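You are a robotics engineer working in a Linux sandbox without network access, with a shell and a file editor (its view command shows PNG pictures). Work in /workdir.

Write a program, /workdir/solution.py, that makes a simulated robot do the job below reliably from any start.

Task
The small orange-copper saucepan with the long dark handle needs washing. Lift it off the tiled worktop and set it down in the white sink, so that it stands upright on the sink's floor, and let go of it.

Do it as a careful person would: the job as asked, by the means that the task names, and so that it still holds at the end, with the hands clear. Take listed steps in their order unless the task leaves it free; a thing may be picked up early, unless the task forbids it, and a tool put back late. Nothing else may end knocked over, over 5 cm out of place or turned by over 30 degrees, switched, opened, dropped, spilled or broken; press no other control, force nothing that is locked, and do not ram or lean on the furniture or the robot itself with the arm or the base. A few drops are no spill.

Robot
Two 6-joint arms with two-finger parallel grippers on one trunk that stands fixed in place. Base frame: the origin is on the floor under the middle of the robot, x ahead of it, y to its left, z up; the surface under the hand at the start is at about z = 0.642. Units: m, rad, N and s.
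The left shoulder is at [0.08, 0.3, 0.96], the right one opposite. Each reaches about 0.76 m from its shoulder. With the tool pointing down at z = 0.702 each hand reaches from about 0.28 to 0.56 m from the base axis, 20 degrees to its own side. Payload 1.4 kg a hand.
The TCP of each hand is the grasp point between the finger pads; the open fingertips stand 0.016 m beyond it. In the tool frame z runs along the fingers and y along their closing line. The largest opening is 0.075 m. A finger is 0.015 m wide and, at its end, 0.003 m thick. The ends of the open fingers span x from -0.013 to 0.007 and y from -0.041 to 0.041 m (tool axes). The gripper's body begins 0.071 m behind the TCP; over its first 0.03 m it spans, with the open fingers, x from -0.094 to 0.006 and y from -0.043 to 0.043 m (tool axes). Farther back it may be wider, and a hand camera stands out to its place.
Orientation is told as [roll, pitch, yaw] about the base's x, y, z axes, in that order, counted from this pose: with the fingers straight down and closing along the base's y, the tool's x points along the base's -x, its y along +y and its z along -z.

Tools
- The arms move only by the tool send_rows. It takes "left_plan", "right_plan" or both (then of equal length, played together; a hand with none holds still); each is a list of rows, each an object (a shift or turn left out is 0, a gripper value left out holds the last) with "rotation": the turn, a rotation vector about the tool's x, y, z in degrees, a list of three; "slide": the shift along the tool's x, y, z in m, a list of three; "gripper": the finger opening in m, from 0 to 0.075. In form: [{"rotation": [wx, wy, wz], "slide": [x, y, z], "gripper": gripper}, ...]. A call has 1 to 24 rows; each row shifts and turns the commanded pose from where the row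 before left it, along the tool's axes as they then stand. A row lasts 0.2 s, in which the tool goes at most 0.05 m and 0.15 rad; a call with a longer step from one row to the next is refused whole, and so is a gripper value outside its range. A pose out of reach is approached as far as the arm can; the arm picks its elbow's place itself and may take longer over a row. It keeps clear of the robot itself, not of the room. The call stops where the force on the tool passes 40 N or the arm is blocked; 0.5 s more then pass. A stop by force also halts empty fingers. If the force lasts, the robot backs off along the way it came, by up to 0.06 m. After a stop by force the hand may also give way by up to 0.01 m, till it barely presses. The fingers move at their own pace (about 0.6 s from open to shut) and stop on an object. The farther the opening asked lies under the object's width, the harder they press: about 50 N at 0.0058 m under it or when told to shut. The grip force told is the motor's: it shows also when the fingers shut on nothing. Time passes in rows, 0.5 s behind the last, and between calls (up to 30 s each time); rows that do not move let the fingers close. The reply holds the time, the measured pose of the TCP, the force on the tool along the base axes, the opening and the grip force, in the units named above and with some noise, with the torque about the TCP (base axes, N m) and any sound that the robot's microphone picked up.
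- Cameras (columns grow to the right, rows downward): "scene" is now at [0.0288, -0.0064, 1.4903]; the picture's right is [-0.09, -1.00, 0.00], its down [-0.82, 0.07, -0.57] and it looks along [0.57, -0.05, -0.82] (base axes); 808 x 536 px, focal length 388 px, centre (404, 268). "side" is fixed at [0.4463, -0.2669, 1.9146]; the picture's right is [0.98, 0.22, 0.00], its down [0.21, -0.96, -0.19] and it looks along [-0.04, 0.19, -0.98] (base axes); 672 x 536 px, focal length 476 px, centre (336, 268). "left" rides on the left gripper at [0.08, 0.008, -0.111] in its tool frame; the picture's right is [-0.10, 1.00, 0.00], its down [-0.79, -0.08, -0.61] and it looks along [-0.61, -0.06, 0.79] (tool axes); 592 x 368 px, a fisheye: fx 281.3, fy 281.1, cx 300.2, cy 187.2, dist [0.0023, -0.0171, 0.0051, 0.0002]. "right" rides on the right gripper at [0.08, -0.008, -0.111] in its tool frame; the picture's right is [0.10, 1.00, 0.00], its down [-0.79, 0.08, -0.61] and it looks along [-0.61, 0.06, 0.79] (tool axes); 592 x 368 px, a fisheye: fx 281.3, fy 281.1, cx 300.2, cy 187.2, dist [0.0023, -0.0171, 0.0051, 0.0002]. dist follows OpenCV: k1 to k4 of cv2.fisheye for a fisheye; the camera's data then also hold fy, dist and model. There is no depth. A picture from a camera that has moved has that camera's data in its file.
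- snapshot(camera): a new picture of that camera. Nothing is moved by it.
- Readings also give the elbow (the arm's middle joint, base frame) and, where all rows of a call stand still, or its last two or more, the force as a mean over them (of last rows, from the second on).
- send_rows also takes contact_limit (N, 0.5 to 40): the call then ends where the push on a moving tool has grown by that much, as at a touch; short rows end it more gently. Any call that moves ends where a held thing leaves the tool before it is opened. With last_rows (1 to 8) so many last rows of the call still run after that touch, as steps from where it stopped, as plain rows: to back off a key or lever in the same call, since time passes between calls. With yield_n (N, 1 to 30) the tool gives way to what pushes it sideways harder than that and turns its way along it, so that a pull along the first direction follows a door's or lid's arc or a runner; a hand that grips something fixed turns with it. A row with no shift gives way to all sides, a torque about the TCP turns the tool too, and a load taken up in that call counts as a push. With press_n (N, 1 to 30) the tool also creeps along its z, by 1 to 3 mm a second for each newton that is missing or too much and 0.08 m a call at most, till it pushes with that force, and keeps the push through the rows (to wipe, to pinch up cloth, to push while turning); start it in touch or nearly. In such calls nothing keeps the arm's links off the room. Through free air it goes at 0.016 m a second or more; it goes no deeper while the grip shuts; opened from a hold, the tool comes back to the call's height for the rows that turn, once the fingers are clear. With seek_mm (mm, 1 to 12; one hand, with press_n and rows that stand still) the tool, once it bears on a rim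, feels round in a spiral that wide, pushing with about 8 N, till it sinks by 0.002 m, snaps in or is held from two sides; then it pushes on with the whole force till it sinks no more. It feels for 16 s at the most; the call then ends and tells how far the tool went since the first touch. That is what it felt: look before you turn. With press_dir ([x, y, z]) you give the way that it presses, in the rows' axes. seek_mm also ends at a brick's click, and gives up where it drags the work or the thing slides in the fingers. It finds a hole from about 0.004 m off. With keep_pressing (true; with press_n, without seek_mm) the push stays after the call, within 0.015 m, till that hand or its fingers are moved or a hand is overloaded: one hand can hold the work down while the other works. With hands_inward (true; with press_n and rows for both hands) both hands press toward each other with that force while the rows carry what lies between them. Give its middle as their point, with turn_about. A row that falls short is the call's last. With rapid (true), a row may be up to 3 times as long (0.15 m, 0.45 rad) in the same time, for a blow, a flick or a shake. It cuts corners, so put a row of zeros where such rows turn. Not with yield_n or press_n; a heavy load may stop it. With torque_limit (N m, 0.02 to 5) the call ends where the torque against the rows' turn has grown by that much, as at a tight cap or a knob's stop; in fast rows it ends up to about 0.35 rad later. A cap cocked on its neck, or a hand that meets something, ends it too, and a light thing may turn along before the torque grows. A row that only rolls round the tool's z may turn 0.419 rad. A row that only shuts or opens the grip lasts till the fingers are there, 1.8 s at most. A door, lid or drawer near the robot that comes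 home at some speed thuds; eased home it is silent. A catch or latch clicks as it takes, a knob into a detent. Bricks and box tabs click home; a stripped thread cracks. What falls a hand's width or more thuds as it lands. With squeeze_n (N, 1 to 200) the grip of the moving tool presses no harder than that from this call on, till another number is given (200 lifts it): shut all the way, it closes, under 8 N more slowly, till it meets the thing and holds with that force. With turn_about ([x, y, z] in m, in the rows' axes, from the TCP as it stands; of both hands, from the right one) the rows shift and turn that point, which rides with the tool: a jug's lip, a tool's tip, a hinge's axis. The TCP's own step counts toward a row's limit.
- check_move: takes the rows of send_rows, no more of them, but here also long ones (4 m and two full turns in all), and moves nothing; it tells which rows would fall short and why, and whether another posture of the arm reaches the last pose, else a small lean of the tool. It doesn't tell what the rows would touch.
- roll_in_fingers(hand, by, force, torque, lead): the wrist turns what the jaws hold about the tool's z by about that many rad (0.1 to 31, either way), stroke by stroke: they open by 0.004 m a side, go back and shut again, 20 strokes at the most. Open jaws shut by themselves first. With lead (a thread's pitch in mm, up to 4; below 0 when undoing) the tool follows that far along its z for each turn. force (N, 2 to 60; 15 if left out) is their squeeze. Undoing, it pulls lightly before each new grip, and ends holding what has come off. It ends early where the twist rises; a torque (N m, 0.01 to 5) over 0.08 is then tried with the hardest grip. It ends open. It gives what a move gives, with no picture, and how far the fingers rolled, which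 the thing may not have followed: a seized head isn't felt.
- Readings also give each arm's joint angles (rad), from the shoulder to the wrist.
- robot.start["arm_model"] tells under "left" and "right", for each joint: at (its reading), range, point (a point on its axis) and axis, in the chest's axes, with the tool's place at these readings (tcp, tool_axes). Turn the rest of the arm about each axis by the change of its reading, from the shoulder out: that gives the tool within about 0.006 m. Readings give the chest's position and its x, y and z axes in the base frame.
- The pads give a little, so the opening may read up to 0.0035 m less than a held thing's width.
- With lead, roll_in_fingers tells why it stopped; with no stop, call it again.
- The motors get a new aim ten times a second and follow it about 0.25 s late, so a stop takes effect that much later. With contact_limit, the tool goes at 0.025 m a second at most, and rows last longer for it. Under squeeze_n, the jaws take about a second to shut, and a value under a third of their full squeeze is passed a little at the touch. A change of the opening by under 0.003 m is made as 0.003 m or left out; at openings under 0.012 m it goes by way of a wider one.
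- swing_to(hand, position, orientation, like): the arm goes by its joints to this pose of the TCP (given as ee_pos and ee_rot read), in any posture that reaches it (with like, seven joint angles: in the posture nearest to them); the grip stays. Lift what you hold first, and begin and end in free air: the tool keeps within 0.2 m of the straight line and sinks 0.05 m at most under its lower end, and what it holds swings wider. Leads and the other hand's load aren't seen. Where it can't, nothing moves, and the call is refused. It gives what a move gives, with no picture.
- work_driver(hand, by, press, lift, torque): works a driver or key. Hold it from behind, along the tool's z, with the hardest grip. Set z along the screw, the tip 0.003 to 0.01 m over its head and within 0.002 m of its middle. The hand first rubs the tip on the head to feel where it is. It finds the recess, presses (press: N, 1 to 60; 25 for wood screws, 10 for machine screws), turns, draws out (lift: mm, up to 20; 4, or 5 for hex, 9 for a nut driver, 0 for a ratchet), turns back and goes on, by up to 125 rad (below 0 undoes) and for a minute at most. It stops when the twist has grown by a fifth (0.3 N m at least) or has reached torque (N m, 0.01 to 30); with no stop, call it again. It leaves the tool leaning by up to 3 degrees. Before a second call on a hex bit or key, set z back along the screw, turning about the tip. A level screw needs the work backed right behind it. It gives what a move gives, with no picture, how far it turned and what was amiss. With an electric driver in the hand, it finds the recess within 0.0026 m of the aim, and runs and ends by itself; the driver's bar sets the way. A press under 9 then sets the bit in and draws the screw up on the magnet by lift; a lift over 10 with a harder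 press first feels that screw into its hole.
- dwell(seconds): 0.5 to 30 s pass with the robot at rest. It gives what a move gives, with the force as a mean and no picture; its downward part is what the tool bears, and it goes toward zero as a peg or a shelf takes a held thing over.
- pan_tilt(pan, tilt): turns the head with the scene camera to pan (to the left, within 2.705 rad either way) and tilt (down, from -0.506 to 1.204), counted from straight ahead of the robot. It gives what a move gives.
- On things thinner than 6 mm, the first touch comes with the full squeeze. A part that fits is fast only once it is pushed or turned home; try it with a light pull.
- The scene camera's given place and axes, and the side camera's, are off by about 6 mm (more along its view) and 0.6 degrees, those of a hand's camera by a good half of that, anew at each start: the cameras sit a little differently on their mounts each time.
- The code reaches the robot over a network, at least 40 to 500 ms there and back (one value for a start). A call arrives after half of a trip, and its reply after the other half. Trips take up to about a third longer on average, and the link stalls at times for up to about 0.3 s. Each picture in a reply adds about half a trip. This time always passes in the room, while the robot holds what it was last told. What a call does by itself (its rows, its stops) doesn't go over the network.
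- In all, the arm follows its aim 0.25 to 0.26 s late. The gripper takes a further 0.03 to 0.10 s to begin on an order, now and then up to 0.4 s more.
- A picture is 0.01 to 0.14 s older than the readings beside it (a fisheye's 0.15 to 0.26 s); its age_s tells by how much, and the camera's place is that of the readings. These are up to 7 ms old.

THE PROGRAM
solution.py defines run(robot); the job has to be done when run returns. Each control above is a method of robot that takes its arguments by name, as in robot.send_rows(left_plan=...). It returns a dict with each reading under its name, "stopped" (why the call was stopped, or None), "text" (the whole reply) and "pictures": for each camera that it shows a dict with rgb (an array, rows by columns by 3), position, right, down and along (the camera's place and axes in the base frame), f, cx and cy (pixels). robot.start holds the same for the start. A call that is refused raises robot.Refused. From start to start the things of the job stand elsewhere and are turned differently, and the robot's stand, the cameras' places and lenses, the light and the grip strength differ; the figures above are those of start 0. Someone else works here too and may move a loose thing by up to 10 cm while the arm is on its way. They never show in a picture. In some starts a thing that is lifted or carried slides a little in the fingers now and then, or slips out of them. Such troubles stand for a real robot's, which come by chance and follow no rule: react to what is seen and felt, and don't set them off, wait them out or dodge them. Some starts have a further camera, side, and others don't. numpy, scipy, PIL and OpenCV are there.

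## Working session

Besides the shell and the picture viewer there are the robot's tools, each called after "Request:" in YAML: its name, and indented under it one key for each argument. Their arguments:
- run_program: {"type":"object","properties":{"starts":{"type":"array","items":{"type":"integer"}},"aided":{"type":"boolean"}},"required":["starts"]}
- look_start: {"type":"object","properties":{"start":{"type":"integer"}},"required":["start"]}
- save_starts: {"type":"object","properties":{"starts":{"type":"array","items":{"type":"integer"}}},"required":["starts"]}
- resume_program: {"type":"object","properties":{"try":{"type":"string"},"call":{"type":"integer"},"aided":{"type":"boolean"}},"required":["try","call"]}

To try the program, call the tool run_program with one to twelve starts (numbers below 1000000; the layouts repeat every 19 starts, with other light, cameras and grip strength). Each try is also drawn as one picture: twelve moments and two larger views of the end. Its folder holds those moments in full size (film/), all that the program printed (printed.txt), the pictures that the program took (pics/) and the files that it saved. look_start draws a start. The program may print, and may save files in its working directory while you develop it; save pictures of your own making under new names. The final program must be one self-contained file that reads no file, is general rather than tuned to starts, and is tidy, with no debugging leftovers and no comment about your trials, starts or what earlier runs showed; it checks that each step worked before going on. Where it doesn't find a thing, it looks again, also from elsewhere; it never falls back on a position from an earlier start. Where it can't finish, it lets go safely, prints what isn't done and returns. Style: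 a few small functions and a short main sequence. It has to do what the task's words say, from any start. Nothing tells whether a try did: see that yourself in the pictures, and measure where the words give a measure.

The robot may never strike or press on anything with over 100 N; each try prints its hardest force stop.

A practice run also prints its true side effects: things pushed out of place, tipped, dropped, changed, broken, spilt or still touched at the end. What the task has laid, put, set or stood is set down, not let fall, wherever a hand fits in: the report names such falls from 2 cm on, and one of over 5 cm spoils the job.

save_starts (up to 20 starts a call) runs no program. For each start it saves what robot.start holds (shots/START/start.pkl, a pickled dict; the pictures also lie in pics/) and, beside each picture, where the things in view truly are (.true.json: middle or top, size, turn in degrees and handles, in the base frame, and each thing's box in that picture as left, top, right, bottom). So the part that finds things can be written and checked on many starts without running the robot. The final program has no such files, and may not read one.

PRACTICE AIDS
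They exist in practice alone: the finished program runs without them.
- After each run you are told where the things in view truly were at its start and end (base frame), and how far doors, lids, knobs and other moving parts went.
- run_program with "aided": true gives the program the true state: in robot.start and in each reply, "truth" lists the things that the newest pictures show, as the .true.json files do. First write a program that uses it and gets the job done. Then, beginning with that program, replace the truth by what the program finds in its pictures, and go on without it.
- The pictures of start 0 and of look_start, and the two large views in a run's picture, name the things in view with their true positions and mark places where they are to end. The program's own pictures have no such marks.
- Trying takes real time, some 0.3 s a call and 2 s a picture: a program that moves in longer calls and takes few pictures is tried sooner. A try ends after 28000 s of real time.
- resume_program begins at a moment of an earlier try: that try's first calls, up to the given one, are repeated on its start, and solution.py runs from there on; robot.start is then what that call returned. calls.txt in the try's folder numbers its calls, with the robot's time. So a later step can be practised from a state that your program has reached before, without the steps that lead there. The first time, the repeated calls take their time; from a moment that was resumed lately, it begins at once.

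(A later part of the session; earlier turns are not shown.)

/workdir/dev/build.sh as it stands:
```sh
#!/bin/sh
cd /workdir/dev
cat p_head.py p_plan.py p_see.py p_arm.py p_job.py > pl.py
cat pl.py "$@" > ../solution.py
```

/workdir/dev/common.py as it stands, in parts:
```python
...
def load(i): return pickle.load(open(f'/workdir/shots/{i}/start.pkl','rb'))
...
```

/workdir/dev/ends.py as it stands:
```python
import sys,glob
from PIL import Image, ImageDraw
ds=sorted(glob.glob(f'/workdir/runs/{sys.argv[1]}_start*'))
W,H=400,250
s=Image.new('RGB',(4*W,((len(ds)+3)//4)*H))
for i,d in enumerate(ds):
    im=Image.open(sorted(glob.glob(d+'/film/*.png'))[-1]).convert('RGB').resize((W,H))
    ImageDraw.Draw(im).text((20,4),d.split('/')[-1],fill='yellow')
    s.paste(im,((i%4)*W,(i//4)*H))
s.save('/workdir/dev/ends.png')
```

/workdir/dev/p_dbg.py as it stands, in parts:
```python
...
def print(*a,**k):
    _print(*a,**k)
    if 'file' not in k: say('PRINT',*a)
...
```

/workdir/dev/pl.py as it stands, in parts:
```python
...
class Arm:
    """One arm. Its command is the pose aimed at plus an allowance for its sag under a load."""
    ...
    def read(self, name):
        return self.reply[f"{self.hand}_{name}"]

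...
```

Request:
run_program:
  starts: [412,413,414,415,416,417,418,425,426,434,445,453]

```text
start 412: the program ran to its end; ended at 127 s after 62 calls; force stops 0; side effects: none; picture: runs/043_start412/film.png
truly, at the start (base frame, m): small copper saucepan middle [0.505, 0.167, 0.915], turned -121.0 degrees; kitchen sink inside top [0.568, -0.3, 0.642], turned -90.0 degrees; toaster browning dial middle [0.592, 0.42, 0.898], turned to 100.0 degrees (shut 0.0, open 250.0); odds and ends drawer middle [0.523, 0.389, 0.68], slid to 0.0 (shut 0.0, open 0.328); toaster cancel button middle [0.595, 0.48, 0.898], slid to -0.0 (shut 0.0, open 0.002); toaster lever middle [0.701, 0.45, 0.986], slid to -0.0 (shut 0.0, open 0.076)
truly, at the end (base frame, m): small copper saucepan middle [0.611, -0.325, 0.697], turned -105.0 degrees; kitchen sink inside top [0.568, -0.3, 0.642], turned -90.0 degrees
truly, parts that move: toaster browning dial turns from 0 (shut) to 250 (open) degrees: 100 at the start, 100 to 100 on the way, 100 at the end; odds and ends drawer slides from 0 (shut) to 328 (open) mm: 0 at the start, 0 to 0 on the way, 0 at the end; toaster cancel button slides from 0 (shut) to 2 (open) mm: -0 at the start, -0 to -0 on the way, -0 at the end; toaster lever slides from 0 (shut) to 76 (open) mm: -0 at the start, -0 to -0 on the way, -0 at the end; second tap spout turns from 0 (shut) to 60 (open) degrees: 0 at the start, 0 to 0 on the way, 0 at the end; second hot tap turns from 0 (shut) to 85 (open) degrees: 0 at the start, 0 to 0 on the way, 0 at the end; second cold tap turns from 0 (shut) to 85 (open) degrees: 0 at the start, 0 to 0 on the way, 0 at the end
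The saucepan stands upright in the sink.

start 413: the program ran to its end; ended at 209 s after 92 calls; force stops 0; side effects: none; picture: runs/043_start413/film.png
truly, at the start (base frame, m): small copper saucepan middle [0.448, 0.374, 0.915], turned 150.0 degrees; kitchen sink inside top [0.568, -0.25, 0.642], turned -90.0 degrees; toaster browning dial middle [0.592, 0.47, 0.898], turned to 100.0 degrees (shut 0.0, open 250.0); odds and ends drawer middle [0.523, 0.439, 0.68], slid to 0.0 (shut 0.0, open 0.328); kettle switch middle [0.623, 0.813, 0.898], turned to 0.0 degrees (shut 0.0, open 14.0); toaster lever middle [0.701, 0.5, 0.986], slid to -0.0 (shut 0.0, open 0.076)
truly, at the end (base frame, m): small copper saucepan middle [0.656, -0.144, 0.697], turned -81.0 degrees; kitchen sink inside top [0.568, -0.25, 0.642], turned -90.0 degrees
truly, parts that move: toaster browning dial turns from 0 (shut) to 250 (open) degrees: 100 at the start, 100 to 100 on the way, 100 at the end; odds and ends drawer slides from 0 (shut) to 328 (open) mm: 0 at the start, 0 to 0 on the way, 0 at the end; kettle switch turns from 0 (shut) to 14 (open) degrees: 0 at the start, 0 to 0 on the way, 0 at the end; toaster lever slides from 0 (shut) to 76 (open) mm: -0 at the start, -0 to -0 on the way, -0 at the end; second tap spout turns from 0 (shut) to 60 (open) degrees: 0 at the start, 0 to 0 on the way, 0 at the end; toaster cancel button slides from 0 (shut) to 2 (open) mm: -0 at the start, -0 to -0 on the way, -0 at the end; second hot tap turns from 0 (shut) to 85 (open) degrees: 0 at the start, 0 to 0 on the way, 0 at the end; sink cupboard left door turns from 0 (shut) to 100 (open) degrees: 0 at the start, 0 to 0 on the way, 0 at the end
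The saucepan stands upright in the sink.

start 414: the program ran to its end; ended at 165 s after 93 calls; force stops 0; side effects: none; picture: runs/043_start414/film.png
truly, at the start (base frame, m): small copper saucepan middle [0.451, 0.278, 0.915], turned -156.0 degrees; kitchen sink inside top [0.568, -0.3, 0.642], turned -90.0 degrees; toaster browning dial middle [0.592, 0.42, 0.898], turned to 100.0 degrees (shut 0.0, open 250.0); toaster cancel button middle [0.595, 0.48, 0.898], slid to -0.0 (shut 0.0, open 0.002); odds and ends drawer middle [0.523, 0.389, 0.68], slid to 0.0 (shut 0.0, open 0.328); toaster lever middle [0.701, 0.45, 0.986], slid to -0.0 (shut 0.0, open 0.076); toaster middle [0.732, 0.45, 0.955], turned -90.0 degrees; kettle switch middle [0.623, 0.763, 0.898], turned to 0.0 degrees (shut 0.0, open 14.0)
truly, at the end (base frame, m): small copper saucepan middle [0.601, -0.312, 0.697], turned -109.0 degrees; kitchen sink inside top [0.568, -0.3, 0.642], turned -90.0 degrees
truly, parts that move: toaster browning dial turns from 0 (shut) to 250 (open) degrees: 100 at the start, 100 to 100 on the way, 100 at the end; toaster cancel button slides from 0 (shut) to 2 (open) mm: -0 at the start, -0 to -0 on the way, -0 at the end; odds and ends drawer slides from 0 (shut) to 328 (open) mm: 0 at the start, 0 to 0 on the way, 0 at the end; toaster lever slides from 0 (shut) to 76 (open) mm: -0 at the start, -0 to -0 on the way, -0 at the end; kettle switch turns from 0 (shut) to 14 (open) degrees: 0 at the start, 0 to 0 on the way, 0 at the end; second tap spout turns from 0 (shut) to 60 (open) degrees: 0 at the start, 0 to 0 on the way, 0 at the end; second hot tap turns from 0 (shut) to 85 (open) degrees: 0 at the start, 0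 to 0 on the way, 0 at the end; second cold tap turns from 0 (shut) to 85 (open) degrees: 0 at the start, 0 to 0 on the way, 0 at the end
The saucepan stands upright in the sink.

start 415: the program ran to its end; ended at 200 s after 104 calls; force stops 0; side effects: none; picture: runs/043_start415/film.png
truly, at the start (base frame, m): small copper saucepan middle [0.546, 0.284, 0.915], turned -124.0 degrees; kitchen sink inside top [0.518, -0.2, 0.642], turned -90.0 degrees; toaster browning dial middle [0.542, 0.52, 0.898], turned to 100.0 degrees (shut 0.0, open 250.0); odds and ends drawer middle [0.473, 0.489, 0.68], slid to 0.0 (shut 0.0, open 0.328); toaster lever middle [0.651, 0.55, 0.986], slid to -0.0 (shut 0.0, open 0.076); second cold tap middle [0.795, -0.29, 0.976], turned to 0.0 degrees (shut 0.0, open 85.0); toaster middle [0.682, 0.55, 0.955], turned -90.0 degrees; kettle switch middle [0.573, 0.863, 0.898], turned to 0.0 degrees (shut 0.0, open 14.0); second tap spout middle [0.717, -0.2, 1.142], turned to 0.0 degrees (shut 0.0, open 60.0)
truly, at the end (base frame, m): small copper saucepan middle [0.524, -0.146, 0.697], turned -103.0 degrees; kitchen sink inside top [0.518, -0.2, 0.642], turned -90.0 degrees; toaster browning dial middle [0.542, 0.52, 0.898], turned to 100.0 degrees (shut 0.0, open 250.0); toaster cancel button middle [0.545, 0.58, 0.898], slid to -0.0 (shut 0.0, open 0.002)
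truly, parts that move: toaster browning dial turns from 0 (shut) to 250 (open) degrees: 100 at the start, 100 to 100 on the way, 100 at the end; odds and ends drawer slides from 0 (shut) to 328 (open) mm: 0 at the start, 0 to 0 on the way, 0 at the end; toaster lever slides from 0 (shut) to 76 (open) mm: -0 at the start, -0 to -0 on the way, -0 at the end; second cold tap turns from 0 (shut) to 85 (open) degrees: 0 at the start, 0 to 0 on the way, 0 at the end; kettle switch turns from 0 (shut) to 14 (open) degrees: 0 at the start, 0 to 0 on the way, 0 at the end; second tap spout turns from 0 (shut) to 60 (open) degrees: 0 at the start, 0 to 0 on the way, 0 at the end; second hot tap turns from 0 (shut) to 85 (open) degrees: 0 at the start, 0 to 0 on the way, 0 at the end; toaster cancel button slides from 0 (shut) to 2 (open) mm: -0 at the start, -0 to -0 on the way, -0 at the end
Starting afresh: the pan is not where it was.
Starting afresh: stopped in row 20 (left hand): the arm was blocked; the commanded pose is now the measured one.
The saucepan stands upright in the sink.

start 416: the program ran to its end; ended at 232 s after 103 calls; force stops 0; side effects: none; picture: runs/043_start416/film.png
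truly, at the start (base frame, m): small copper saucepan middle [0.49, 0.26, 0.915], turned 171.0 degrees; kitchen sink inside top [0.518, -0.3, 0.642], turned -90.0 degrees; toaster browning dial middle [0.542, 0.42, 0.898], turned to 100.0 degrees (shut 0.0, open 250.0); odds and ends drawer middle [0.473, 0.389, 0.68], slid to 0.0 (shut 0.0, open 0.328); toaster lever middle [0.651, 0.45, 0.986], slid to -0.0 (shut 0.0, open 0.076); toaster middle [0.682, 0.45, 0.955], turned -90.0 degrees; kettle switch middle [0.573, 0.763, 0.898], turned to 0.0 degrees (shut 0.0, open 14.0); second tap spout middle [0.717, -0.3, 1.142], turned to 0.0 degrees (shut 0.0, open 60.0); second hot tap middle [0.795, -0.21, 0.976], turned to 0.0 degrees (shut 0.0, open 85.0); second cold tap middle [0.795, -0.39, 0.976], turned to 0.0 degrees (shut 0.0, open 85.0); plug middle [0.792, -0.138, 0.885], turned -90.0 degrees
truly, at the end (base frame, m): small copper saucepan middle [0.523, -0.206, 0.697], turned -77.0 degrees; kitchen sink inside top [0.518, -0.3, 0.642], turned -90.0 degrees; toaster browning dial middle [0.542, 0.42, 0.898], turned to 100.0 degrees (shut 0.0, open 250.0)
truly, parts that move: toaster browning dial turns from 0 (shut) to 250 (open) degrees: 100 at the start, 100 to 100 on the way, 100 at the end; odds and ends drawer slides from 0 (shut) to 328 (open) mm: 0 at the start, 0 to 0 on the way, 0 at the end; toaster lever slides from 0 (shut) to 76 (open) mm: -0 at the start, -0 to -0 on the way, -0 at the end; kettle switch turns from 0 (shut) to 14 (open) degrees: 0 at the start, 0 to 0 on the way, 0 at the end; second tap spout turns from 0 (shut) to 60 (open) degrees: 0 at the start, 0 to 0 on the way, 0 at the end; second hot tap turns from 0 (shut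) to 85 (open) degrees: 0 at the start, 0 to 0 on the way, 0 at the end; second cold tap turns from 0 (shut) to 85 (open) degrees: 0 at the start, 0 to 0 on the way, 0 at the end; toaster cancel button slides from 0 (shut) to 2 (open) mm: -0 at the start, -0 to -0 on the way, -0 at the end
Starting afresh: the pan is not where it was.
Starting afresh: the pan slid in the fingers.
The saucepan stands upright in the sink.

start 417: the program ran to its end; ended at 188 s after 104 calls; force stops 0; side effects: none; picture: runs/043_start417/film.png
truly, at the start (base frame, m): small copper saucepan middle [0.496, 0.169, 0.915], turned -147.0 degrees; kitchen sink inside top [0.518, -0.3, 0.642], turned -90.0 degrees; toaster browning dial middle [0.542, 0.42, 0.898], turned to 100.0 degrees (shut 0.0, open 250.0); toaster cancel button middle [0.545, 0.48, 0.898], slid to -0.0 (shut 0.0, open 0.002); odds and ends drawer middle [0.473, 0.389, 0.68], slid to 0.0 (shut 0.0, open 0.328); toaster lever middle [0.651, 0.45, 0.986], slid to -0.0 (shut 0.0, open 0.076); toaster middle [0.682, 0.45, 0.955], turned -90.0 degrees; second tap spout middle [0.717, -0.3, 1.142], turned to 0.0 degrees (shut 0.0, open 60.0); second cold tap middle [0.795, -0.39, 0.976], turned to 0.0 degrees (shut 0.0, open 85.0); second hot tap middle [0.795, -0.21, 0.976], turned to 0.0 degrees (shut 0.0, open 85.0); plug middle [0.792, -0.107, 0.885], turned -90.0 degrees
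truly, at the end (base frame, m): small copper saucepan middle [0.532, -0.25, 0.697], turned -106.0 degrees; kitchen sink inside top [0.518, -0.3, 0.642], turned -90.0 degrees; toaster browning dial middle [0.542, 0.42, 0.898], turned to 100.0 degrees (shut 0.0, open 250.0)
truly, parts that move: toaster browning dial turns from 0 (shut) to 250 (open) degrees: 100 at the start, 100 to 100 on the way, 100 at the end; toaster cancel button slides from 0 (shut) to 2 (open) mm: -0 at the start, -0 to -0 on the way, -0 at the end; odds and ends drawer slides from 0 (shut) to 328 (open) mm: 0 at the start, 0 to 0 on the way, 0 at the end; toaster lever slides from 0 (shut) to 76 (open) mm: -0 at the start, -0 to -0 on the way, -0 at the end; second tap spout turns from 0 (shut) to 60 (open) degrees: 0 at the start, 0 to 0 on the way, 0 at the end; second cold tap turns from 0 (shut) to 85 (open) degrees: 0 at the start, 0 to 0 on the way, 0 at the end; second hot tap turns from 0 (shut) to 85 (open) degrees: 0 at the start, 0 to 0 on the way, 0 at the end; sink cupboard left door turns from 0 (shut) to 100 (open) degrees: 0 at the start, 0 to 0 on the way, 0 at the end
Starting afresh: the pan is not where it was.
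The saucepan stands upright in the sink.

start 418: the program ran to its end; ended at 220 s after 100 calls; force stops 0; side effects: none; picture: runs/043_start418/film.png
truly, at the start (base frame, m): small copper saucepan middle [0.424, 0.213, 0.915], turned -130.0 degrees; kitchen sink inside top [0.518, -0.25, 0.642], turned -90.0 degrees; toaster browning dial middle [0.542, 0.47, 0.898], turned to 100.0 degrees (shut 0.0, open 250.0); odds and ends drawer middle [0.473, 0.439, 0.68], slid to 0.0 (shut 0.0, open 0.328); toaster cancel button middle [0.545, 0.53, 0.898], slid to -0.0 (shut 0.0, open 0.002); second cold tap middle [0.795, -0.34, 0.976], turned to 0.0 degrees (shut 0.0, open 85.0); toaster lever middle [0.651, 0.5, 0.986], slid to -0.0 (shut 0.0, open 0.076); second tap spout middle [0.717, -0.25, 1.142], turned to 0.0 degrees (shut 0.0, open 60.0); toaster middle [0.682, 0.5, 0.955], turned -90.0 degrees; second hot tap middle [0.795, -0.16, 0.976], turned to 0.0 degrees (shut 0.0, open 85.0)
truly, at the end (base frame, m): small copper saucepan middle [0.559, -0.163, 0.697], turned -92.0 degrees; kitchen sink inside top [0.518, -0.25, 0.642], turned -90.0 degrees; toaster cancel button middle [0.545, 0.53, 0.898], slid to -0.0 (shut 0.0, open 0.002); toaster browning dial middle [0.542, 0.47, 0.898], turned to 100.0 degrees (shut 0.0, open 250.0)
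truly, parts that move: toaster browning dial turns from 0 (shut) to 250 (open) degrees: 100 at the start, 100 to 100 on the way, 100 at the end; odds and ends drawer slides from 0 (shut) to 328 (open) mm: 0 at the start, 0 to 0 on the way, 0 at the end; toaster cancel button slides from 0 (shut) to 2 (open) mm: -0 at the start, -0 to -0 on the way, -0 at the end; second cold tap turns from 0 (shut) to 85 (open) degrees: 0 at the start, 0 to 0 on the way, 0 at the end; toaster lever slides from 0 (shut) to 76 (open) mm: -0 at the start, -0 to -0 on the way, -0 at the end; second tap spout turns from 0 (shut) to 60 (open) degrees: 0 at the start, 0 to 0 on the way, 0 at the end; second hot tap turns from 0 (shut) to 85 (open) degrees: 0 at the start, 0 to 0 on the way, 0 at the end; sink cupboard left door turns from 0 (shut) to 100 (open) degrees: 0 at the start, 0 to 0 on the way, 0 at the end
Starting afresh: the pan slid in the fingers.
Starting afresh: the pan is not where it was.
The saucepan stands upright in the sink.

start 425: the program ran to its end; ended at 124 s after 63 calls; force stops 0; side effects: none; picture: runs/043_start425/film.png
truly, at the start (base frame, m): small copper saucepan middle [0.548, 0.159, 0.915], turned -27.0 degrees; kitchen sink inside top [0.518, -0.35, 0.642], turned -90.0 degrees; toaster browning dial middle [0.542, 0.37, 0.898], turned to 100.0 degrees (shut 0.0, open 250.0); odds and ends drawer middle [0.473, 0.339, 0.68], slid to 0.0 (shut 0.0, open 0.328); toaster cancel button middle [0.545, 0.43, 0.898], slid to -0.0 (shut 0.0, open 0.002); toaster lever middle [0.651, 0.4, 0.986], slid to -0.0 (shut 0.0, open 0.076); toaster middle [0.682, 0.4, 0.955], turned -90.0 degrees; second hot tap middle [0.795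, -0.26, 0.976], turned to 0.0 degrees (shut 0.0, open 85.0); second tap spout middle [0.717, -0.35, 1.142], turned to 0.0 degrees (shut 0.0, open 60.0); second cold tap middle [0.795, -0.44, 0.976], turned to 0.0 degrees (shut 0.0, open 85.0); plug middle [0.792, -0.096, 0.885], turned -90.0 degrees
truly, at the end (base frame, m): small copper saucepan middle [0.553, -0.316, 0.697], turned -103.0 degrees; kitchen sink inside top [0.518, -0.35, 0.642], turned -90.0 degrees; toaster cancel button middle [0.545, 0.43, 0.898], slid to -0.0 (shut 0.0, open 0.002); toaster browning dial middle [0.542, 0.37, 0.898], turned to 100.0 degrees (shut 0.0, open 250.0)
truly, parts that move: toaster browning dial turns from 0 (shut) to 250 (open) degrees: 100 at the start, 100 to 100 on the way, 100 at the end; odds and ends drawer slides from 0 (shut) to 328 (open) mm: 0 at the start, 0 to 0 on the way, 0 at the end; toaster cancel button slides from 0 (shut) to 2 (open) mm: -0 at the start, -0 to -0 on the way, -0 at the end; toaster lever slides from 0 (shut) to 76 (open) mm: -0 at the start, -0 to -0 on the way, -0 at the end; second hot tap turns from 0 (shut) to 85 (open) degrees: 0 at the start, 0 to 0 on the way, 0 at the end; second tap spout turns from 0 (shut) to 60 (open) degrees: 0 at the start, 0 to 0 on the way, 0 at the end; second cold tap turns from 0 (shut) to 85 (open) degrees: 0 at the start, 0 to 0 on the way, 0 at the end; kettle switch turns from 0 (shut) to 14 (open) degrees: 0 at the start, 0 to 0 on the way, 0 at the end
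The saucepan stands upright in the sink.

start 426: the program ran to its end; ended at 168 s after 90 calls; force stops 0; side effects: none; picture: runs/043_start426/film.png
truly, at the start (base frame, m): small copper saucepan middle [0.446, 0.359, 0.915], turned 157.0 degrees; kitchen sink inside top [0.568, -0.2, 0.642], turned -90.0 degrees; toaster browning dial middle [0.592, 0.52, 0.898], turned to 100.0 degrees (shut 0.0, open 250.0); odds and ends drawer middle [0.523, 0.489, 0.68], slid to 0.0 (shut 0.0, open 0.328); toaster lever middle [0.701, 0.55, 0.986], slid to -0.0 (shut 0.0, open 0.076)
truly, at the end (base frame, m): small copper saucepan middle [0.633, -0.13, 0.697], turned -85.0 degrees; kitchen sink inside top [0.568, -0.2, 0.642], turned -90.0 degrees; toaster browning dial middle [0.592, 0.52, 0.898], turned to 100.0 degrees (shut 0.0, open 250.0); toaster cancel button middle [0.595, 0.58, 0.898], slid to -0.0 (shut 0.0, open 0.002)
truly, parts that move: toaster browning dial turns from 0 (shut) to 250 (open) degrees: 100 at the start, 100 to 100 on the way, 100 at the end; odds and ends drawer slides from 0 (shut) to 328 (open) mm: 0 at the start, 0 to 0 on the way, 0 at the end; toaster lever slides from 0 (shut) to 76 (open) mm: -0 at the start, -0 to -0 on the way, -0 at the end; second tap spout turns from 0 (shut) to 60 (open) degrees: 0 at the start, 0 to 0 on the way, 0 at the end; second cold tap turns from 0 (shut) to 85 (open) degrees: 0 at the start, 0 to 0 on the way, 0 at the end; toaster cancel button slides from 0 (shut) to 2 (open) mm: -0 at the start, -0 to -0 on the way, -0 at the end; second hot tap turns from 0 (shut) to 85 (open) degrees: 0 at the start, 0 to 0 on the way, 0 at the end; sink cupboard left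 door turns from 0 (shut) to 100 (open) degrees: 0 at the start, 0 to 0 on the way, 0 at the end
The saucepan stands upright in the sink.

start 434: the program ran to its end; ended at 129 s after 69 calls; force stops 0; side effects: none; picture: runs/043_start434/film.png
truly, at the start (base frame, m): small copper saucepan middle [0.546, 0.284, 0.915], turned -124.0 degrees; kitchen sink inside top [0.518, -0.2, 0.642], turned -90.0 degrees; toaster cancel button middle [0.545, 0.58, 0.898], slid to -0.0 (shut 0.0, open 0.002); toaster browning dial middle [0.542, 0.52, 0.898], turned to 100.0 degrees (shut 0.0, open 250.0); odds and ends drawer middle [0.473, 0.489, 0.68], slid to 0.0 (shut 0.0, open 0.328); toaster lever middle [0.651, 0.55, 0.986], slid to -0.0 (shut 0.0, open 0.076); second cold tap middle [0.795, -0.29, 0.976], turned to 0.0 degrees (shut 0.0, open 85.0); toaster middle [0.682, 0.55, 0.955], turned -90.0 degrees; kettle switch middle [0.573, 0.863, 0.898], turned to 0.0 degrees (shut 0.0, open 14.0); second tap spout middle [0.717, -0.2, 1.142], turned to 0.0 degrees (shut 0.0, open 60.0)
truly, at the end (base frame, m): small copper saucepan middle [0.56, -0.22, 0.697], turned -101.0 degrees; kitchen sink inside top [0.518, -0.2, 0.642], turned -90.0 degrees; toaster browning dial middle [0.542, 0.52, 0.898], turned to 100.0 degrees (shut 0.0, open 250.0); toaster cancel button middle [0.545, 0.58, 0.898], slid to -0.0 (shut 0.0, open 0.002)
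truly, parts that move: toaster cancel button slides from 0 (shut) to 2 (open) mm: -0 at the start, -0 to -0 on the way, -0 at the end; toaster browning dial turns from 0 (shut) to 250 (open) degrees: 100 at the start, 100 to 100 on the way, 100 at the end; odds and ends drawer slides from 0 (shut) to 328 (open) mm: 0 at the start, 0 to 0 on the way, 0 at the end; toaster lever slides from 0 (shut) to 76 (open) mm: -0 at the start, -0 to -0 on the way, -0 at the end; second cold tap turns from 0 (shut) to 85 (open) degrees: 0 at the start, 0 to 0 on the way, 0 at the end; kettle switch turns from 0 (shut) to 14 (open) degrees: 0 at the start, 0 to 0 on the way, 0 at the end; second tap spout turns from 0 (shut) to 60 (open) degrees: 0 at the start, 0 to 0 on the way, 0 at the end; second hot tap turns from 0 (shut) to 85 (open) degrees: 0 at the start, 0 to 0 on the way, 0 at the end
The saucepan stands upright in the sink.

start 445: the program ran to its end; ended at 424 s after 244 calls; force stops 0; side effects: none; picture: runs/043_start445/film.png
truly, at the start (base frame, m): small copper saucepan middle [0.446, 0.359, 0.915], turned 157.0 degrees; kitchen sink inside top [0.568, -0.2, 0.642], turned -90.0 degrees; toaster browning dial middle [0.592, 0.52, 0.898], turned to 100.0 degrees (shut 0.0, open 250.0); odds and ends drawer middle [0.523, 0.489, 0.68], slid to 0.0 (shut 0.0, open 0.328); toaster lever middle [0.701, 0.55, 0.986], slid to -0.0 (shut 0.0, open 0.076)
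truly, at the end (base frame, m): small copper saucepan middle [0.587, -0.202, 0.697], turned -115.0 degrees; kitchen sink inside top [0.568, -0.2, 0.642], turned -90.0 degrees; toaster browning dial middle [0.592, 0.52, 0.898], turned to 100.0 degrees (shut 0.0, open 250.0); toaster cancel button middle [0.595, 0.58, 0.898], slid to -0.0 (shut 0.0, open 0.002)
truly, parts that move: toaster browning dial turns from 0 (shut) to 250 (open) degrees: 100 at the start, 100 to 100 on the way, 100 at the end; odds and ends drawer slides from 0 (shut) to 328 (open) mm: 0 at the start, 0 to 0 on the way, 0 at the end; toaster lever slides from 0 (shut) to 76 (open) mm: -0 at the start, -0 to -0 on the way, -0 at the end; second tap spout turns from 0 (shut) to 60 (open) degrees: 0 at the start, 0 to 0 on the way, 0 at the end; second cold tap turns from 0 (shut) to 85 (open) degrees: 0 at the start, 0 to 0 on the way, 0 at the end; toaster cancel button slides from 0 (shut) to 2 (open) mm: -0 at the start, -0 to -0 on the way, -0 at the end; second hot tap turns from 0 (shut) to 85 (open) degrees: 0 at the start, 0 to 0 on the way, 0 at the end
Starting afresh: stopped in row 10 (left hand): the held thing left the tool; the commanded pose is now the measured one.
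Starting afresh: stopped in row 2 (right hand): the arm was blocked; the commanded pose is now the measured one.
Starting afresh: the pan is not where it was.
Starting afresh: stopped in row 3 (right hand): the arm was blocked; the commanded pose is now the measured one.
Starting afresh: the pan slid in the fingers.
Starting afresh: stopped in row 2 (right hand): the arm was blocked; the commanded pose is now the measured one.
Starting afresh: stopped in row 3 (right hand): the arm was blocked; the commanded pose is now the measured one.
The saucepan stands upright in the sink.

start 453: the program ran to its end; ended at 164 s after 85 calls; force stops 0; side effects: none; picture: runs/043_start453/film.png
truly, at the start (base frame, m): small copper saucepan middle [0.546, 0.284, 0.915], turned -124.0 degrees; kitchen sink inside top [0.518, -0.2, 0.642], turned -90.0 degrees; toaster browning dial middle [0.542, 0.52, 0.898], turned to 100.0 degrees (shut 0.0, open 250.0); odds and ends drawer middle [0.473, 0.489, 0.68], slid to 0.0 (shut 0.0, open 0.328); toaster lever middle [0.651, 0.55, 0.986], slid to -0.0 (shut 0.0, open 0.076); second cold tap middle [0.795, -0.29, 0.976], turned to 0.0 degrees (shut 0.0, open 85.0); toaster middle [0.682, 0.55, 0.955], turned -90.0 degrees; kettle switch middle [0.573, 0.863, 0.898], turned to 0.0 degrees (shut 0.0, open 14.0); second tap spout middle [0.717, -0.2, 1.142], turned to 0.0 degrees (shut 0.0, open 60.0)
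truly, at the end (base frame, m): small copper saucepan middle [0.578, -0.235, 0.697], turned -90.0 degrees; kitchen sink inside top [0.518, -0.2, 0.642], turned -90.0 degrees; toaster browning dial middle [0.542, 0.52, 0.898], turned to 100.0 degrees (shut 0.0, open 250.0)
truly, parts that move: toaster browning dial turns from 0 (shut) to 250 (open) degrees: 100 at the start, 100 to 100 on the way, 100 at the end; odds and ends drawer slides from 0 (shut) to 328 (open) mm: 0 at the start, 0 to 0 on the way, 0 at the end; toaster lever slides from 0 (shut) to 76 (open) mm: -0 at the start, -0 to -0 on the way, -0 at the end; second cold tap turns from 0 (shut) to 85 (open) degrees: 0 at the start, 0 to 0 on the way, 0 at the end; kettle switch turns from 0 (shut) to 14 (open) degrees: 0 at the start, 0 to 0 on the way, 0 at the end; second tap spout turns from 0 (shut) to 60 (open) degrees: 0 at the start, 0 to 0 on the way, 0 at the end; second hot tap turns from 0 (shut) to 85 (open) degrees: 0 at the start, 0 to 0 on the way, 0 at the end
Starting afresh: the pan slipped out.
The saucepan stands upright in the sink.
```

```bash
cd /workdir; python3 dev/ends.py 043; cat > dev/p_rec.py <<'EOF'


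REC=[]
_send2=Arm.send
def send2(self,rows):
    cmd,aim,before=self.command,self.aim,self.reply
    try: return _send2(self,rows)
    finally:
        REC.append(dict(hand=self.hand,rows=rows,cmd=cmd,aim=aim,model=self.robot.start['arm_model'][self.hand],
            before={k:v for k,v in before.items() if k!='pictures' and k!='arm_model'},after={k:v for k,v in self.reply.items() if k!='pictures'}))
        pickle.dump(REC,open('rec.pkl','wb'))
Arm.send=send2
EOF
cd dev; ./build.sh p_dbg.py p_rec.py
```

```text
(no output)
```

View /workdir/dev/ends.png

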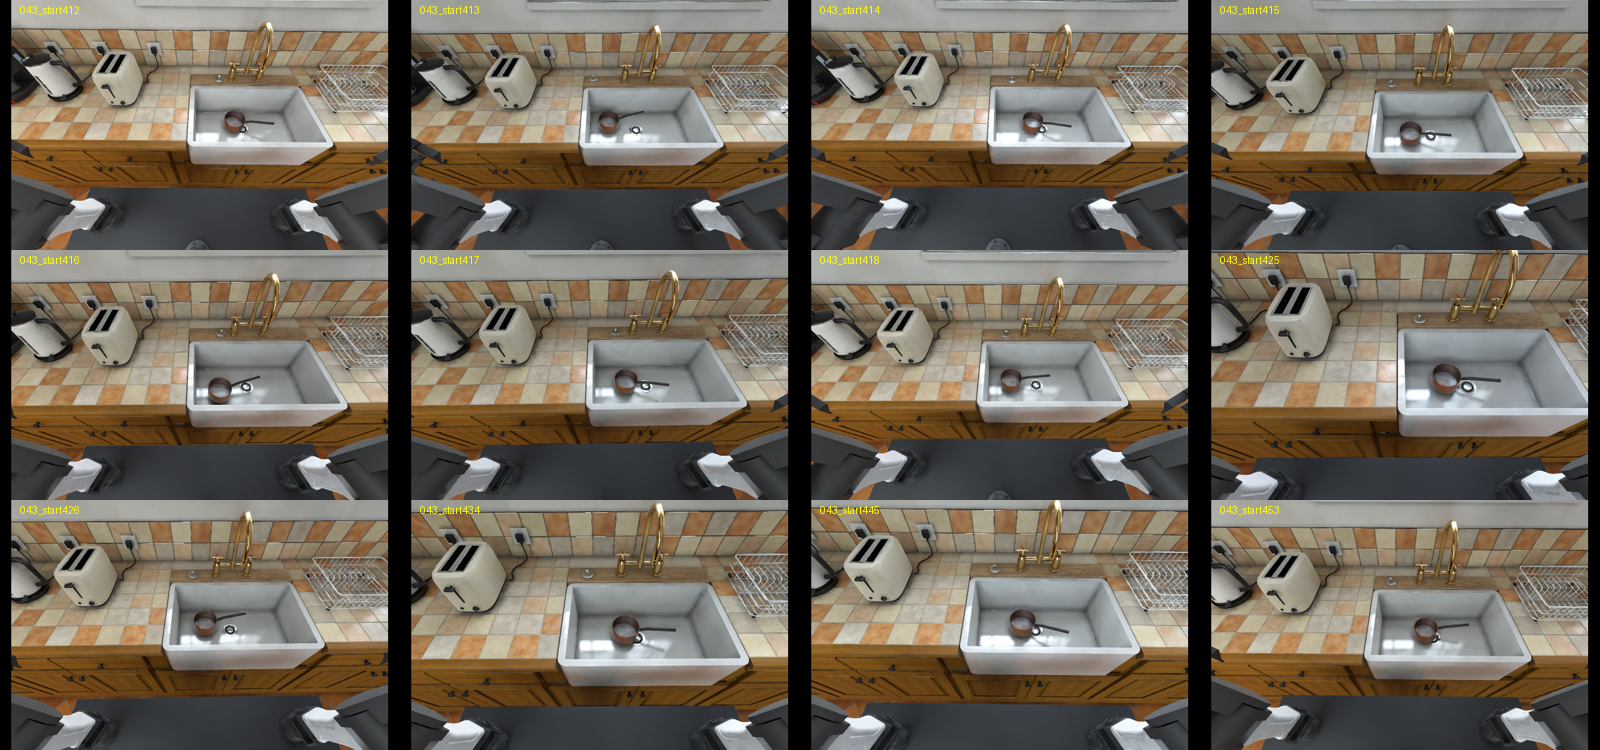

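Request:
run_program:
  starts: [445,407,312,415,206]
  aided: true

```text
start 445: the program ran to its end; ended at 239 s after 140 calls; force stops 0; side effects: none; picture: runs/044_start445/film.png
truly, at the start (base frame, m): small copper saucepan middle [0.446, 0.359, 0.915], turned 157.0 degrees; kitchen sink inside top [0.568, -0.2, 0.642], turned -90.0 degrees; toaster browning dial middle [0.592, 0.52, 0.898], turned to 100.0 degrees (shut 0.0, open 250.0); odds and ends drawer middle [0.523, 0.489, 0.68], slid to 0.0 (shut 0.0, open 0.328); toaster lever middle [0.701, 0.55, 0.986], slid to -0.0 (shut 0.0, open 0.076)
truly, at the end (base frame, m): small copper saucepan middle [0.613, -0.26, 0.697], turned -83.0 degrees; kitchen sink inside top [0.568, -0.2, 0.642], turned -90.0 degrees; toaster browning dial middle [0.592, 0.52, 0.898], turned to 100.0 degrees (shut 0.0, open 250.0); toaster cancel button middle [0.595, 0.58, 0.898], slid to -0.0 (shut 0.0, open 0.002)
truly, parts that move: toaster browning dial turns from 0 (shut) to 250 (open) degrees: 100 at the start, 100 to 100 on the way, 100 at the end; odds and ends drawer slides from 0 (shut) to 328 (open) mm: 0 at the start, 0 to 0 on the way, 0 at the end; toaster lever slides from 0 (shut) to 76 (open) mm: -0 at the start, -0 to -0 on the way, -0 at the end; second tap spout turns from 0 (shut) to 60 (open) degrees: 0 at the start, 0 to 0 on the way, 0 at the end; second cold tap turns from 0 (shut) to 85 (open) degrees: 0 at the start, 0 to 0 on the way, 0 at the end; toaster cancel button slides from 0 (shut) to 2 (open) mm: -0 at the start, -0 to -0 on the way, -0 at the end; second hot tap turns from 0 (shut) to 85 (open) degrees: 0 at the start, 0 to 0 on the way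, 0 at the end; sink cupboard left door turns from 0 (shut) to 100 (open) degrees: 0 at the start, 0 to 0 on the way, 0 at the end
Starting afresh: stopped in row 3 (right hand): the arm was blocked; the commanded pose is now the measured one.
Starting afresh: stopped in row 3 (right hand): the arm was blocked; the commanded pose is now the measured one.
The saucepan stands upright in the sink.

start 407: the program ran to its end; ended at 217 s after 95 calls; force stops 0; side effects: none; picture: runs/044_start407/film.png
truly, at the start (base frame, m): small copper saucepan middle [0.452, 0.359, 0.915], turned 159.0 degrees; kitchen sink inside top [0.568, -0.2, 0.642], turned -90.0 degrees; toaster browning dial middle [0.592, 0.52, 0.898], turned to 100.0 degrees (shut 0.0, open 250.0); odds and ends drawer middle [0.523, 0.489, 0.68], slid to 0.0 (shut 0.0, open 0.328); toaster lever middle [0.701, 0.55, 0.986], slid to -0.0 (shut 0.0, open 0.076); kettle switch middle [0.623, 0.863, 0.898], turned to 0.0 degrees (shut 0.0, open 14.0)
truly, at the end (base frame, m): small copper saucepan middle [0.569, -0.128, 0.697], turned 118.0 degrees; kitchen sink inside top [0.568, -0.2, 0.642], turned -90.0 degrees; toaster browning dial middle [0.592, 0.52, 0.898], turned to 100.0 degrees (shut 0.0, open 250.0); toaster cancel button middle [0.595, 0.58, 0.898], slid to -0.0 (shut 0.0, open 0.002)
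truly, parts that move: toaster browning dial turns from 0 (shut) to 250 (open) degrees: 100 at the start, 100 to 100 on the way, 100 at the end; odds and ends drawer slides from 0 (shut) to 328 (open) mm: 0 at the start, 0 to 0 on the way, 0 at the end; toaster lever slides from 0 (shut) to 76 (open) mm: -0 at the start, -0 to -0 on the way, -0 at the end; kettle switch turns from 0 (shut) to 14 (open) degrees: 0 at the start, 0 to 0 on the way, 0 at the end; second tap spout turns from 0 (shut) to 60 (open) degrees: 0 at the start, 0 to 0 on the way, 0 at the end; second cold tap turns from 0 (shut) to 85 (open) degrees: 0 at the start, 0 to 0 on the way, 0 at the end; toaster cancel button slides from 0 (shut) to 2 (open) mm: -0 at the start, -0 to -0 on the way, -0 at the end; second hot tap turns from 0 (shut) to 85 (open) degrees: 0 at the start, 0 to 0 on the way, 0 at the end
Starting afresh: the pan is not where it was.
Starting afresh: the pan slid in the fingers.
The saucepan stands upright in the sink.

start 312: the program ran to its end; ended at 270 s after 140 calls; force stops 0; side effects: none; picture: runs/044_start312/film.png
truly, at the start (base frame, m): small copper saucepan middle [0.446, 0.359, 0.915], turned 157.0 degrees; kitchen sink inside top [0.568, -0.2, 0.642], turned -90.0 degrees; toaster browning dial middle [0.592, 0.52, 0.898], turned to 100.0 degrees (shut 0.0, open 250.0); odds and ends drawer middle [0.523, 0.489, 0.68], slid to 0.0 (shut 0.0, open 0.328); toaster lever middle [0.701, 0.55, 0.986], slid to -0.0 (shut 0.0, open 0.076); kettle switch middle [0.623, 0.863, 0.898], turned to 0.0 degrees (shut 0.0, open 14.0)
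truly, at the end (base frame, m): small copper saucepan middle [0.558, -0.245, 0.697], turned -117.0 degrees; kitchen sink inside top [0.568, -0.2, 0.642], turned -90.0 degrees; toaster browning dial middle [0.592, 0.52, 0.898], turned to 100.0 degrees (shut 0.0, open 250.0); toaster cancel button middle [0.595, 0.58, 0.898], slid to -0.0 (shut 0.0, open 0.002)
truly, parts that move: toaster browning dial turns from 0 (shut) to 250 (open) degrees: 100 at the start, 100 to 100 on the way, 100 at the end; odds and ends drawer slides from 0 (shut) to 328 (open) mm: 0 at the start, 0 to 0 on the way, 0 at the end; toaster lever slides from 0 (shut) to 76 (open) mm: -0 at the start, -0 to -0 on the way, -0 at the end; kettle switch turns from 0 (shut) to 14 (open) degrees: 0 at the start, 0 to 0 on the way, 0 at the end; second tap spout turns from 0 (shut) to 60 (open) degrees: 0 at the start, 0 to 0 on the way, 0 at the end; second cold tap turns from 0 (shut) to 85 (open) degrees: 0 at the start, 0 to 0 on the way, 0 at the end; toaster cancel button slides from 0 (shut) to 2 (open) mm: -0 at the start, -0 to -0 on the way, -0 at the end; second hot tap turns from 0 (shut) to 85 (open) degrees: 0 at the start, 0 to 0 on the way, 0 at the end
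Starting afresh: stopped in row 5 (right hand): the held thing left the tool; the commanded pose is now the measured one.
Starting afresh: stopped in row 2 (right hand): the arm was blocked; the commanded pose is now the measured one.
The saucepan stands upright in the sink.

start 415: the program ran to its end; ended at 135 s after 67 calls; force stops 0; side effects: none; picture: runs/044_start415/film.png
truly, at the start (base frame, m): small copper saucepan middle [0.546, 0.284, 0.915], turned -124.0 degrees; kitchen sink inside top [0.518, -0.2, 0.642], turned -90.0 degrees; toaster browning dial middle [0.542, 0.52, 0.898], turned to 100.0 degrees (shut 0.0, open 250.0); odds and ends drawer middle [0.473, 0.489, 0.68], slid to 0.0 (shut 0.0, open 0.328); toaster lever middle [0.651, 0.55, 0.986], slid to -0.0 (shut 0.0, open 0.076); second cold tap middle [0.795, -0.29, 0.976], turned to 0.0 degrees (shut 0.0, open 85.0); toaster middle [0.682, 0.55, 0.955], turned -90.0 degrees; kettle switch middle [0.573, 0.863, 0.898], turned to 0.0 degrees (shut 0.0, open 14.0); second tap spout middle [0.717, -0.2, 1.142], turned to 0.0 degrees (shut 0.0, open 60.0)
truly, at the end (base frame, m): small copper saucepan middle [0.541, -0.195, 0.697], turned -105.0 degrees; kitchen sink inside top [0.518, -0.2, 0.642], turned -90.0 degrees; toaster browning dial middle [0.542, 0.52, 0.898], turned to 100.0 degrees (shut 0.0, open 250.0)
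truly, parts that move: toaster browning dial turns from 0 (shut) to 250 (open) degrees: 100 at the start, 100 to 100 on the way, 100 at the end; odds and ends drawer slides from 0 (shut) to 328 (open) mm: 0 at the start, 0 to 0 on the way, 0 at the end; toaster lever slides from 0 (shut) to 76 (open) mm: -0 at the start, -0 to -0 on the way, -0 at the end; second cold tap turns from 0 (shut) to 85 (open) degrees: 0 at the start, 0 to 0 on the way, 0 at the end; kettle switch turns from 0 (shut) to 14 (open) degrees: 0 at the start, 0 to 0 on the way, 0 at the end; second tap spout turns from 0 (shut) to 60 (open) degrees: 0 at the start, 0 to 0 on the way, 0 at the end; second hot tap turns from 0 (shut) to 85 (open) degrees: 0 at the start, 0 to 0 on the way, 0 at the end; sink cupboard left door turns from 0 (shut) to 100 (open) degrees: 0 at the start, 0 to 0 on the way, 0 at the end
The saucepan stands upright in the sink.

start 206: the program ran to its end; ended at 167 s after 92 calls; force stops 0; side effects: milk pan was dropped, not set down; small copper saucepan was let fall 25 cm into its place; picture: runs/044_start206/film.png
truly, at the start (base frame, m): small copper saucepan middle [0.546, 0.284, 0.915], turned -124.0 degrees; kitchen sink inside top [0.518, -0.2, 0.642], turned -90.0 degrees; toaster browning dial middle [0.542, 0.52, 0.898], turned to 100.0 degrees (shut 0.0, open 250.0); odds and ends drawer middle [0.473, 0.489, 0.68], slid to 0.0 (shut 0.0, open 0.328); toaster lever middle [0.651, 0.55, 0.986], slid to -0.0 (shut 0.0, open 0.076); second cold tap middle [0.795, -0.29, 0.976], turned to 0.0 degrees (shut 0.0, open 85.0); toaster middle [0.682, 0.55, 0.955], turned -90.0 degrees; kettle switch middle [0.573, 0.863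, 0.898], turned to 0.0 degrees (shut 0.0, open 14.0); second tap spout middle [0.717, -0.2, 1.142], turned to 0.0 degrees (shut 0.0, open 60.0)
truly, at the end (base frame, m): small copper saucepan middle [0.511, -0.023, 0.697], turned -54.0 degrees; kitchen sink inside top [0.518, -0.2, 0.642], turned -90.0 degrees; toaster browning dial middle [0.542, 0.52, 0.898], turned to 100.0 degrees (shut 0.0, open 250.0); toaster cancel button middle [0.545, 0.58, 0.898], slid to -0.0 (shut 0.0, open 0.002)
truly, parts that move: toaster browning dial turns from 0 (shut) to 250 (open) degrees: 100 at the start, 100 to 100 on the way, 100 at the end; odds and ends drawer slides from 0 (shut) to 328 (open) mm: 0 at the start, 0 to 0 on the way, 0 at the end; toaster lever slides from 0 (shut) to 76 (open) mm: -0 at the start, -0 to -0 on the way, -0 at the end; second cold tap turns from 0 (shut) to 85 (open) degrees: 0 at the start, 0 to 0 on the way, 0 at the end; kettle switch turns from 0 (shut) to 14 (open) degrees: 0 at the start, 0 to 0 on the way, 0 at the end; second tap spout turns from 0 (shut) to 60 (open) degrees: 0 at the start, 0 to 0 on the way, 0 at the end; second hot tap turns from 0 (shut) to 85 (open) degrees: 0 at the start, 0 to 0 on the way, 0 at the end; toaster cancel button slides from 0 (shut) to 2 (open) mm: -0 at the start, -0 to -0 on the way, -0 at the end
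Starting afresh: the pan is not where it was.
Starting afresh: stopped in row 20 (left hand): the arm was blocked; the commanded pose is now the measured one.
Starting afresh: stopped in row 8 (left hand): the held thing left the tool; the commanded pose is now the measured one.
Not done: the saucepan was not set down in the sink (it slipped in, and stands upright there).
```

```bash
cd /workdir; cat > dev/blocked.py <<'EOF'
import pickle,glob,sys,numpy as np
from scipy.spatial.transform import Rotation as R
from scipy.optimize import least_squares
np.set_printoptions(linewidth=200,suppress=True)
def fk(model,q):
    J=model['joints'] if 'joints' in model else None
    p=np.array(model['tcp'],float); A=np.array(model['tool_axes'],float).T
    for j,a in reversed(list(zip(J,q))):
        r=R.from_rotvec(np.array(j['axis'])*(a-j['at'])).as_matrix()
        p=np.array(j['point'])+r@(p-np.array(j['point'])); A=r@A
    return p+[0,0,.96],A
def ik(model,p,A,q0):
    free=[0,1,3,4,5,6]
    def f(x):
        q=np.array(q0,float); q[free]=x; pp,AA=fk(model,q)
        return np.r_[pp-p,.2*R.from_matrix(AA.T@A).as_rotvec()]
    s=least_squares(f,np.array(q0)[free]); q=np.array(q0,float); q[free]=s.x
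    return q,np.linalg.norm(s.fun)
if __name__=='__main__':
  for f in sorted(glob.glob(sys.argv[1]+'/rec.pkl')):
    rec=pickle.load(open(f,'rb')); print('==',f)
    for r in rec:
        h=r['hand']; a=r['after']; b=r['before']
        if not .001<a[h+'_finger_gap']<.014: continue
        st=a['stopped'] or ''
        p,A=r['cmd']
        if st:
            n=int(st.split('row ')[1].split()[0])
            if len(r['rows'])>24: pass
            for row in reversed(r['rows'][n:]):
                A=A@R.from_rotvec(row.get('rotation',[0,0,0]),degrees=True).as_matrix().T; p=p-A@np.array(row.get('slide',[0,0,0]))
        ref=b if st and len(r['rows'])<8 else a
        q=np.array(ref[h+'_joint angles']); pm,Am=fk(r['model'],q)
        qc,res=ik(r['model'],p+(pm-ref[h+'_ee_pos']),A,q)
        d=np.linalg.norm(p-ref[h+'_ee_pos'])
        if st or d>.06: print(h[0],a['time_s'],len(r['rows']),'d %.3f'%d,'dq',(qc-q)[[0,1,3,4,5,6]].round(3),'q',qc[[0,1,3,4,5,6]].round(2),'res %.3f'%res,'z',ref[h+'_ee_pos'][2],st[:50],'OOR' if 'out of reach' in a['text'] else '')
EOF
python3 -c "
import pickle;r=pickle.load(open('runs/044_start445/rec.pkl','rb'));print(r[0]['model'])"
```

```text
{'at': [-0.84806, 0.45413, 0.0, 1.61827, 1.05697, 1.56626, -0.84474], 'range': [[-2.58309, 3.01942], [-1.53589, 2.05949], [0.0, 0.0], [0.03491, 3.05433], [-1.53589, 1.53589], [0.03491, 3.10669], [-2.05949, 2.05949]], 'point': [[0.06, 0.3, -0.0409], [0.0732, 0.315, 0.0], [0.0732, 0.315, 0.0], [0.1499, 0.4018, 0.2372], [0.311, 0.5846, 0.172], [0.3377, 0.6149, 0.0985], [0.312, 0.5855, 0.0627]], 'axis': [[0.0, 0.0, -1.0], [-0.75, 0.6615, 0.0], [0.0, 0.0, 0.0], [-0.75, 0.6615, 0.0], [-0.75, 0.6615, 0.0], [0.6614, 0.7499, 0.0122], [-0.0114, -0.0062, 0.9999]], 'slides': [False, False, False, False, False, False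, False], 'tcp': [0.2695, 0.5862, -0.0687], 'tool_axes': [[-0.9999, -0.0033, -0.0115], [-0.0033, 1.0, 0.0061], [0.0114, 0.0062, -0.9999]]}
```

```bash
cd /workdir; python3 - <<'EOF'
s=open('dev/blocked.py').read()
a=s.index("    J=model['joints']"); b=s.index("    return p+[0,0,.96],A")
s=s[:a]+'''    p=np.array(model['tcp'],float); A=np.array(model['tool_axes'],float).T
    for k in reversed(range(7)):
        r=R.from_rotvec(np.array(model['axis'][k])*(q[k]-model['at'][k])).as_matrix()
        c=np.array(model['point'][k]); p=c+r@(p-c); A=r@A
'''+s[b:]
open('dev/blocked.py','w').write(s)
EOF
python3 dev/blocked.py 'runs/044_*'
```

```text
== runs/044_start206/rec.pkl
l 112.2 20 d 0.121 dq [ 0.001 -0.065 -0.035 -0.251 -0.074  0.096] q [ 0.6   1.14  1.26 -0.42  1.66  0.34] res 0.000 z 0.6964 stopped in row 20 (left hand): the arm was blocked 
l 117.5 12 d 0.063 dq [ 0.034  0.18  -0.451  0.179  0.022  0.021] q [0.65 0.96 0.57 0.75 1.86 0.28] res 0.000 z 0.9482  
l 155.3 3 d 0.061 dq [ 0.018 -0.044 -0.053 -0.102 -0.035  0.055] q [ 0.15 -0.4   2.32  0.28  1.72  0.23] res 0.000 z 0.9498  
== runs/044_start312/rec.pkl
r 148.5 3 d 0.067 dq [-0.003 -0.082 -0.006 -0.096  0.036 -0.048] q [ 0.98  0.89  0.67  0.72  1.28 -0.37] res 0.000 z 0.9425  
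r 149.8 2 d 0.076 dq [-0.003 -0.084 -0.021 -0.099  0.034 -0.051] q [ 0.99  0.87  0.63  0.72  1.29 -0.38] res 0.000 z 0.9568  
r 150.7 1 d 0.079 dq [-0.003 -0.083 -0.026 -0.107  0.031 -0.049] q [ 0.99  0.87  0.62  0.72  1.28 -0.39] res 0.000 z 0.9624  
r 190.7 3 d 0.081 dq [ 0.    -0.094 -0.008 -0.089  0.067 -0.06 ] q [1.09 0.94 0.61 0.55 1.81 0.1 ] res 0.000 z 0.9458  
r 192.3 2 d 0.104 dq [-0.    -0.126 -0.01  -0.096  0.09  -0.07 ] q [1.09 0.91 0.61 0.54 1.84 0.09] res 0.000 z 0.9458 stopped in row 2 (right hand): the arm was blocked 
r 236.9 3 d 0.072 dq [-0.004 -0.086  0.007 -0.143  0.038  0.005] q [0.97 0.77 0.93 0.51 2.13 0.45] res 0.000 z 0.9453  
r 238.1 2 d 0.081 dq [-0.005 -0.096  0.002 -0.145  0.036  0.013] q [0.97 0.73 0.92 0.49 2.13 0.47] res 0.000 z 0.9629  
r 239.0 1 d 0.079 dq [-0.003 -0.096  0.009 -0.148  0.034  0.013] q [0.97 0.73 0.91 0.49 2.13 0.48] res 0.000 z 0.9734  
== runs/044_start407/rec.pkl
r 177.2 3 d 0.060 dq [ 0.005 -0.061 -0.026 -0.066  0.022 -0.018] q [ 1.06  0.84  0.88  0.48  1.55 -0.04] res 0.000 z 0.9232  
r 178.8 3 d 0.080 dq [ 0.003 -0.074 -0.024 -0.123  0.021 -0.026] q [ 1.06  0.79  0.89  0.4   1.56 -0.05] res 0.000 z 0.9465  
r 180.2 2 d 0.087 dq [ 0.003 -0.071 -0.041 -0.123  0.02  -0.026] q [ 1.06  0.78  0.89  0.35  1.55 -0.05] res 0.000 z 0.957  
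== runs/044_start415/rec.pkl
r 102.5 3 d 0.079 dq [ 0.002 -0.071 -0.044 -0.103  0.049 -0.049] q [ 1.1   0.65  1.08  0.47  1.46 -0.19] res 0.000 z 0.942  
r 103.8 2 d 0.082 dq [ 0.003 -0.071 -0.051 -0.102  0.046 -0.053] q [ 1.1   0.62  1.07  0.46  1.47 -0.2 ] res 0.000 z 0.96  
== runs/044_start445/rec.pkl
r 130.1 3 d 0.092 dq [-0.01  -0.103  0.013 -0.163  0.057 -0.064] q [ 1.06  0.84  0.84  0.4   1.62 -0.04] res 0.000 z 0.9273 stopped in row 3 (right hand): the arm was blocked 
r 170.8 3 d 0.092 dq [-0.002 -0.096 -0.007 -0.154  0.047 -0.08 ] q [ 1.02  0.79  0.92  0.38  1.44 -0.18] res 0.000 z 0.931 stopped in row 3 (right hand): the arm was blocked 
r 210.2 3 d 0.077 dq [-0.005 -0.093  0.004 -0.099  0.053 -0.056] q [1.07 0.89 0.75 0.46 1.7  0.02] res 0.000 z 0.9395  
r 211.1 2 d 0.075 dq [-0.004 -0.079 -0.015 -0.086  0.055 -0.058] q [1.07 0.86 0.72 0.47 1.72 0.02] res 0.000 z 0.9663  
```

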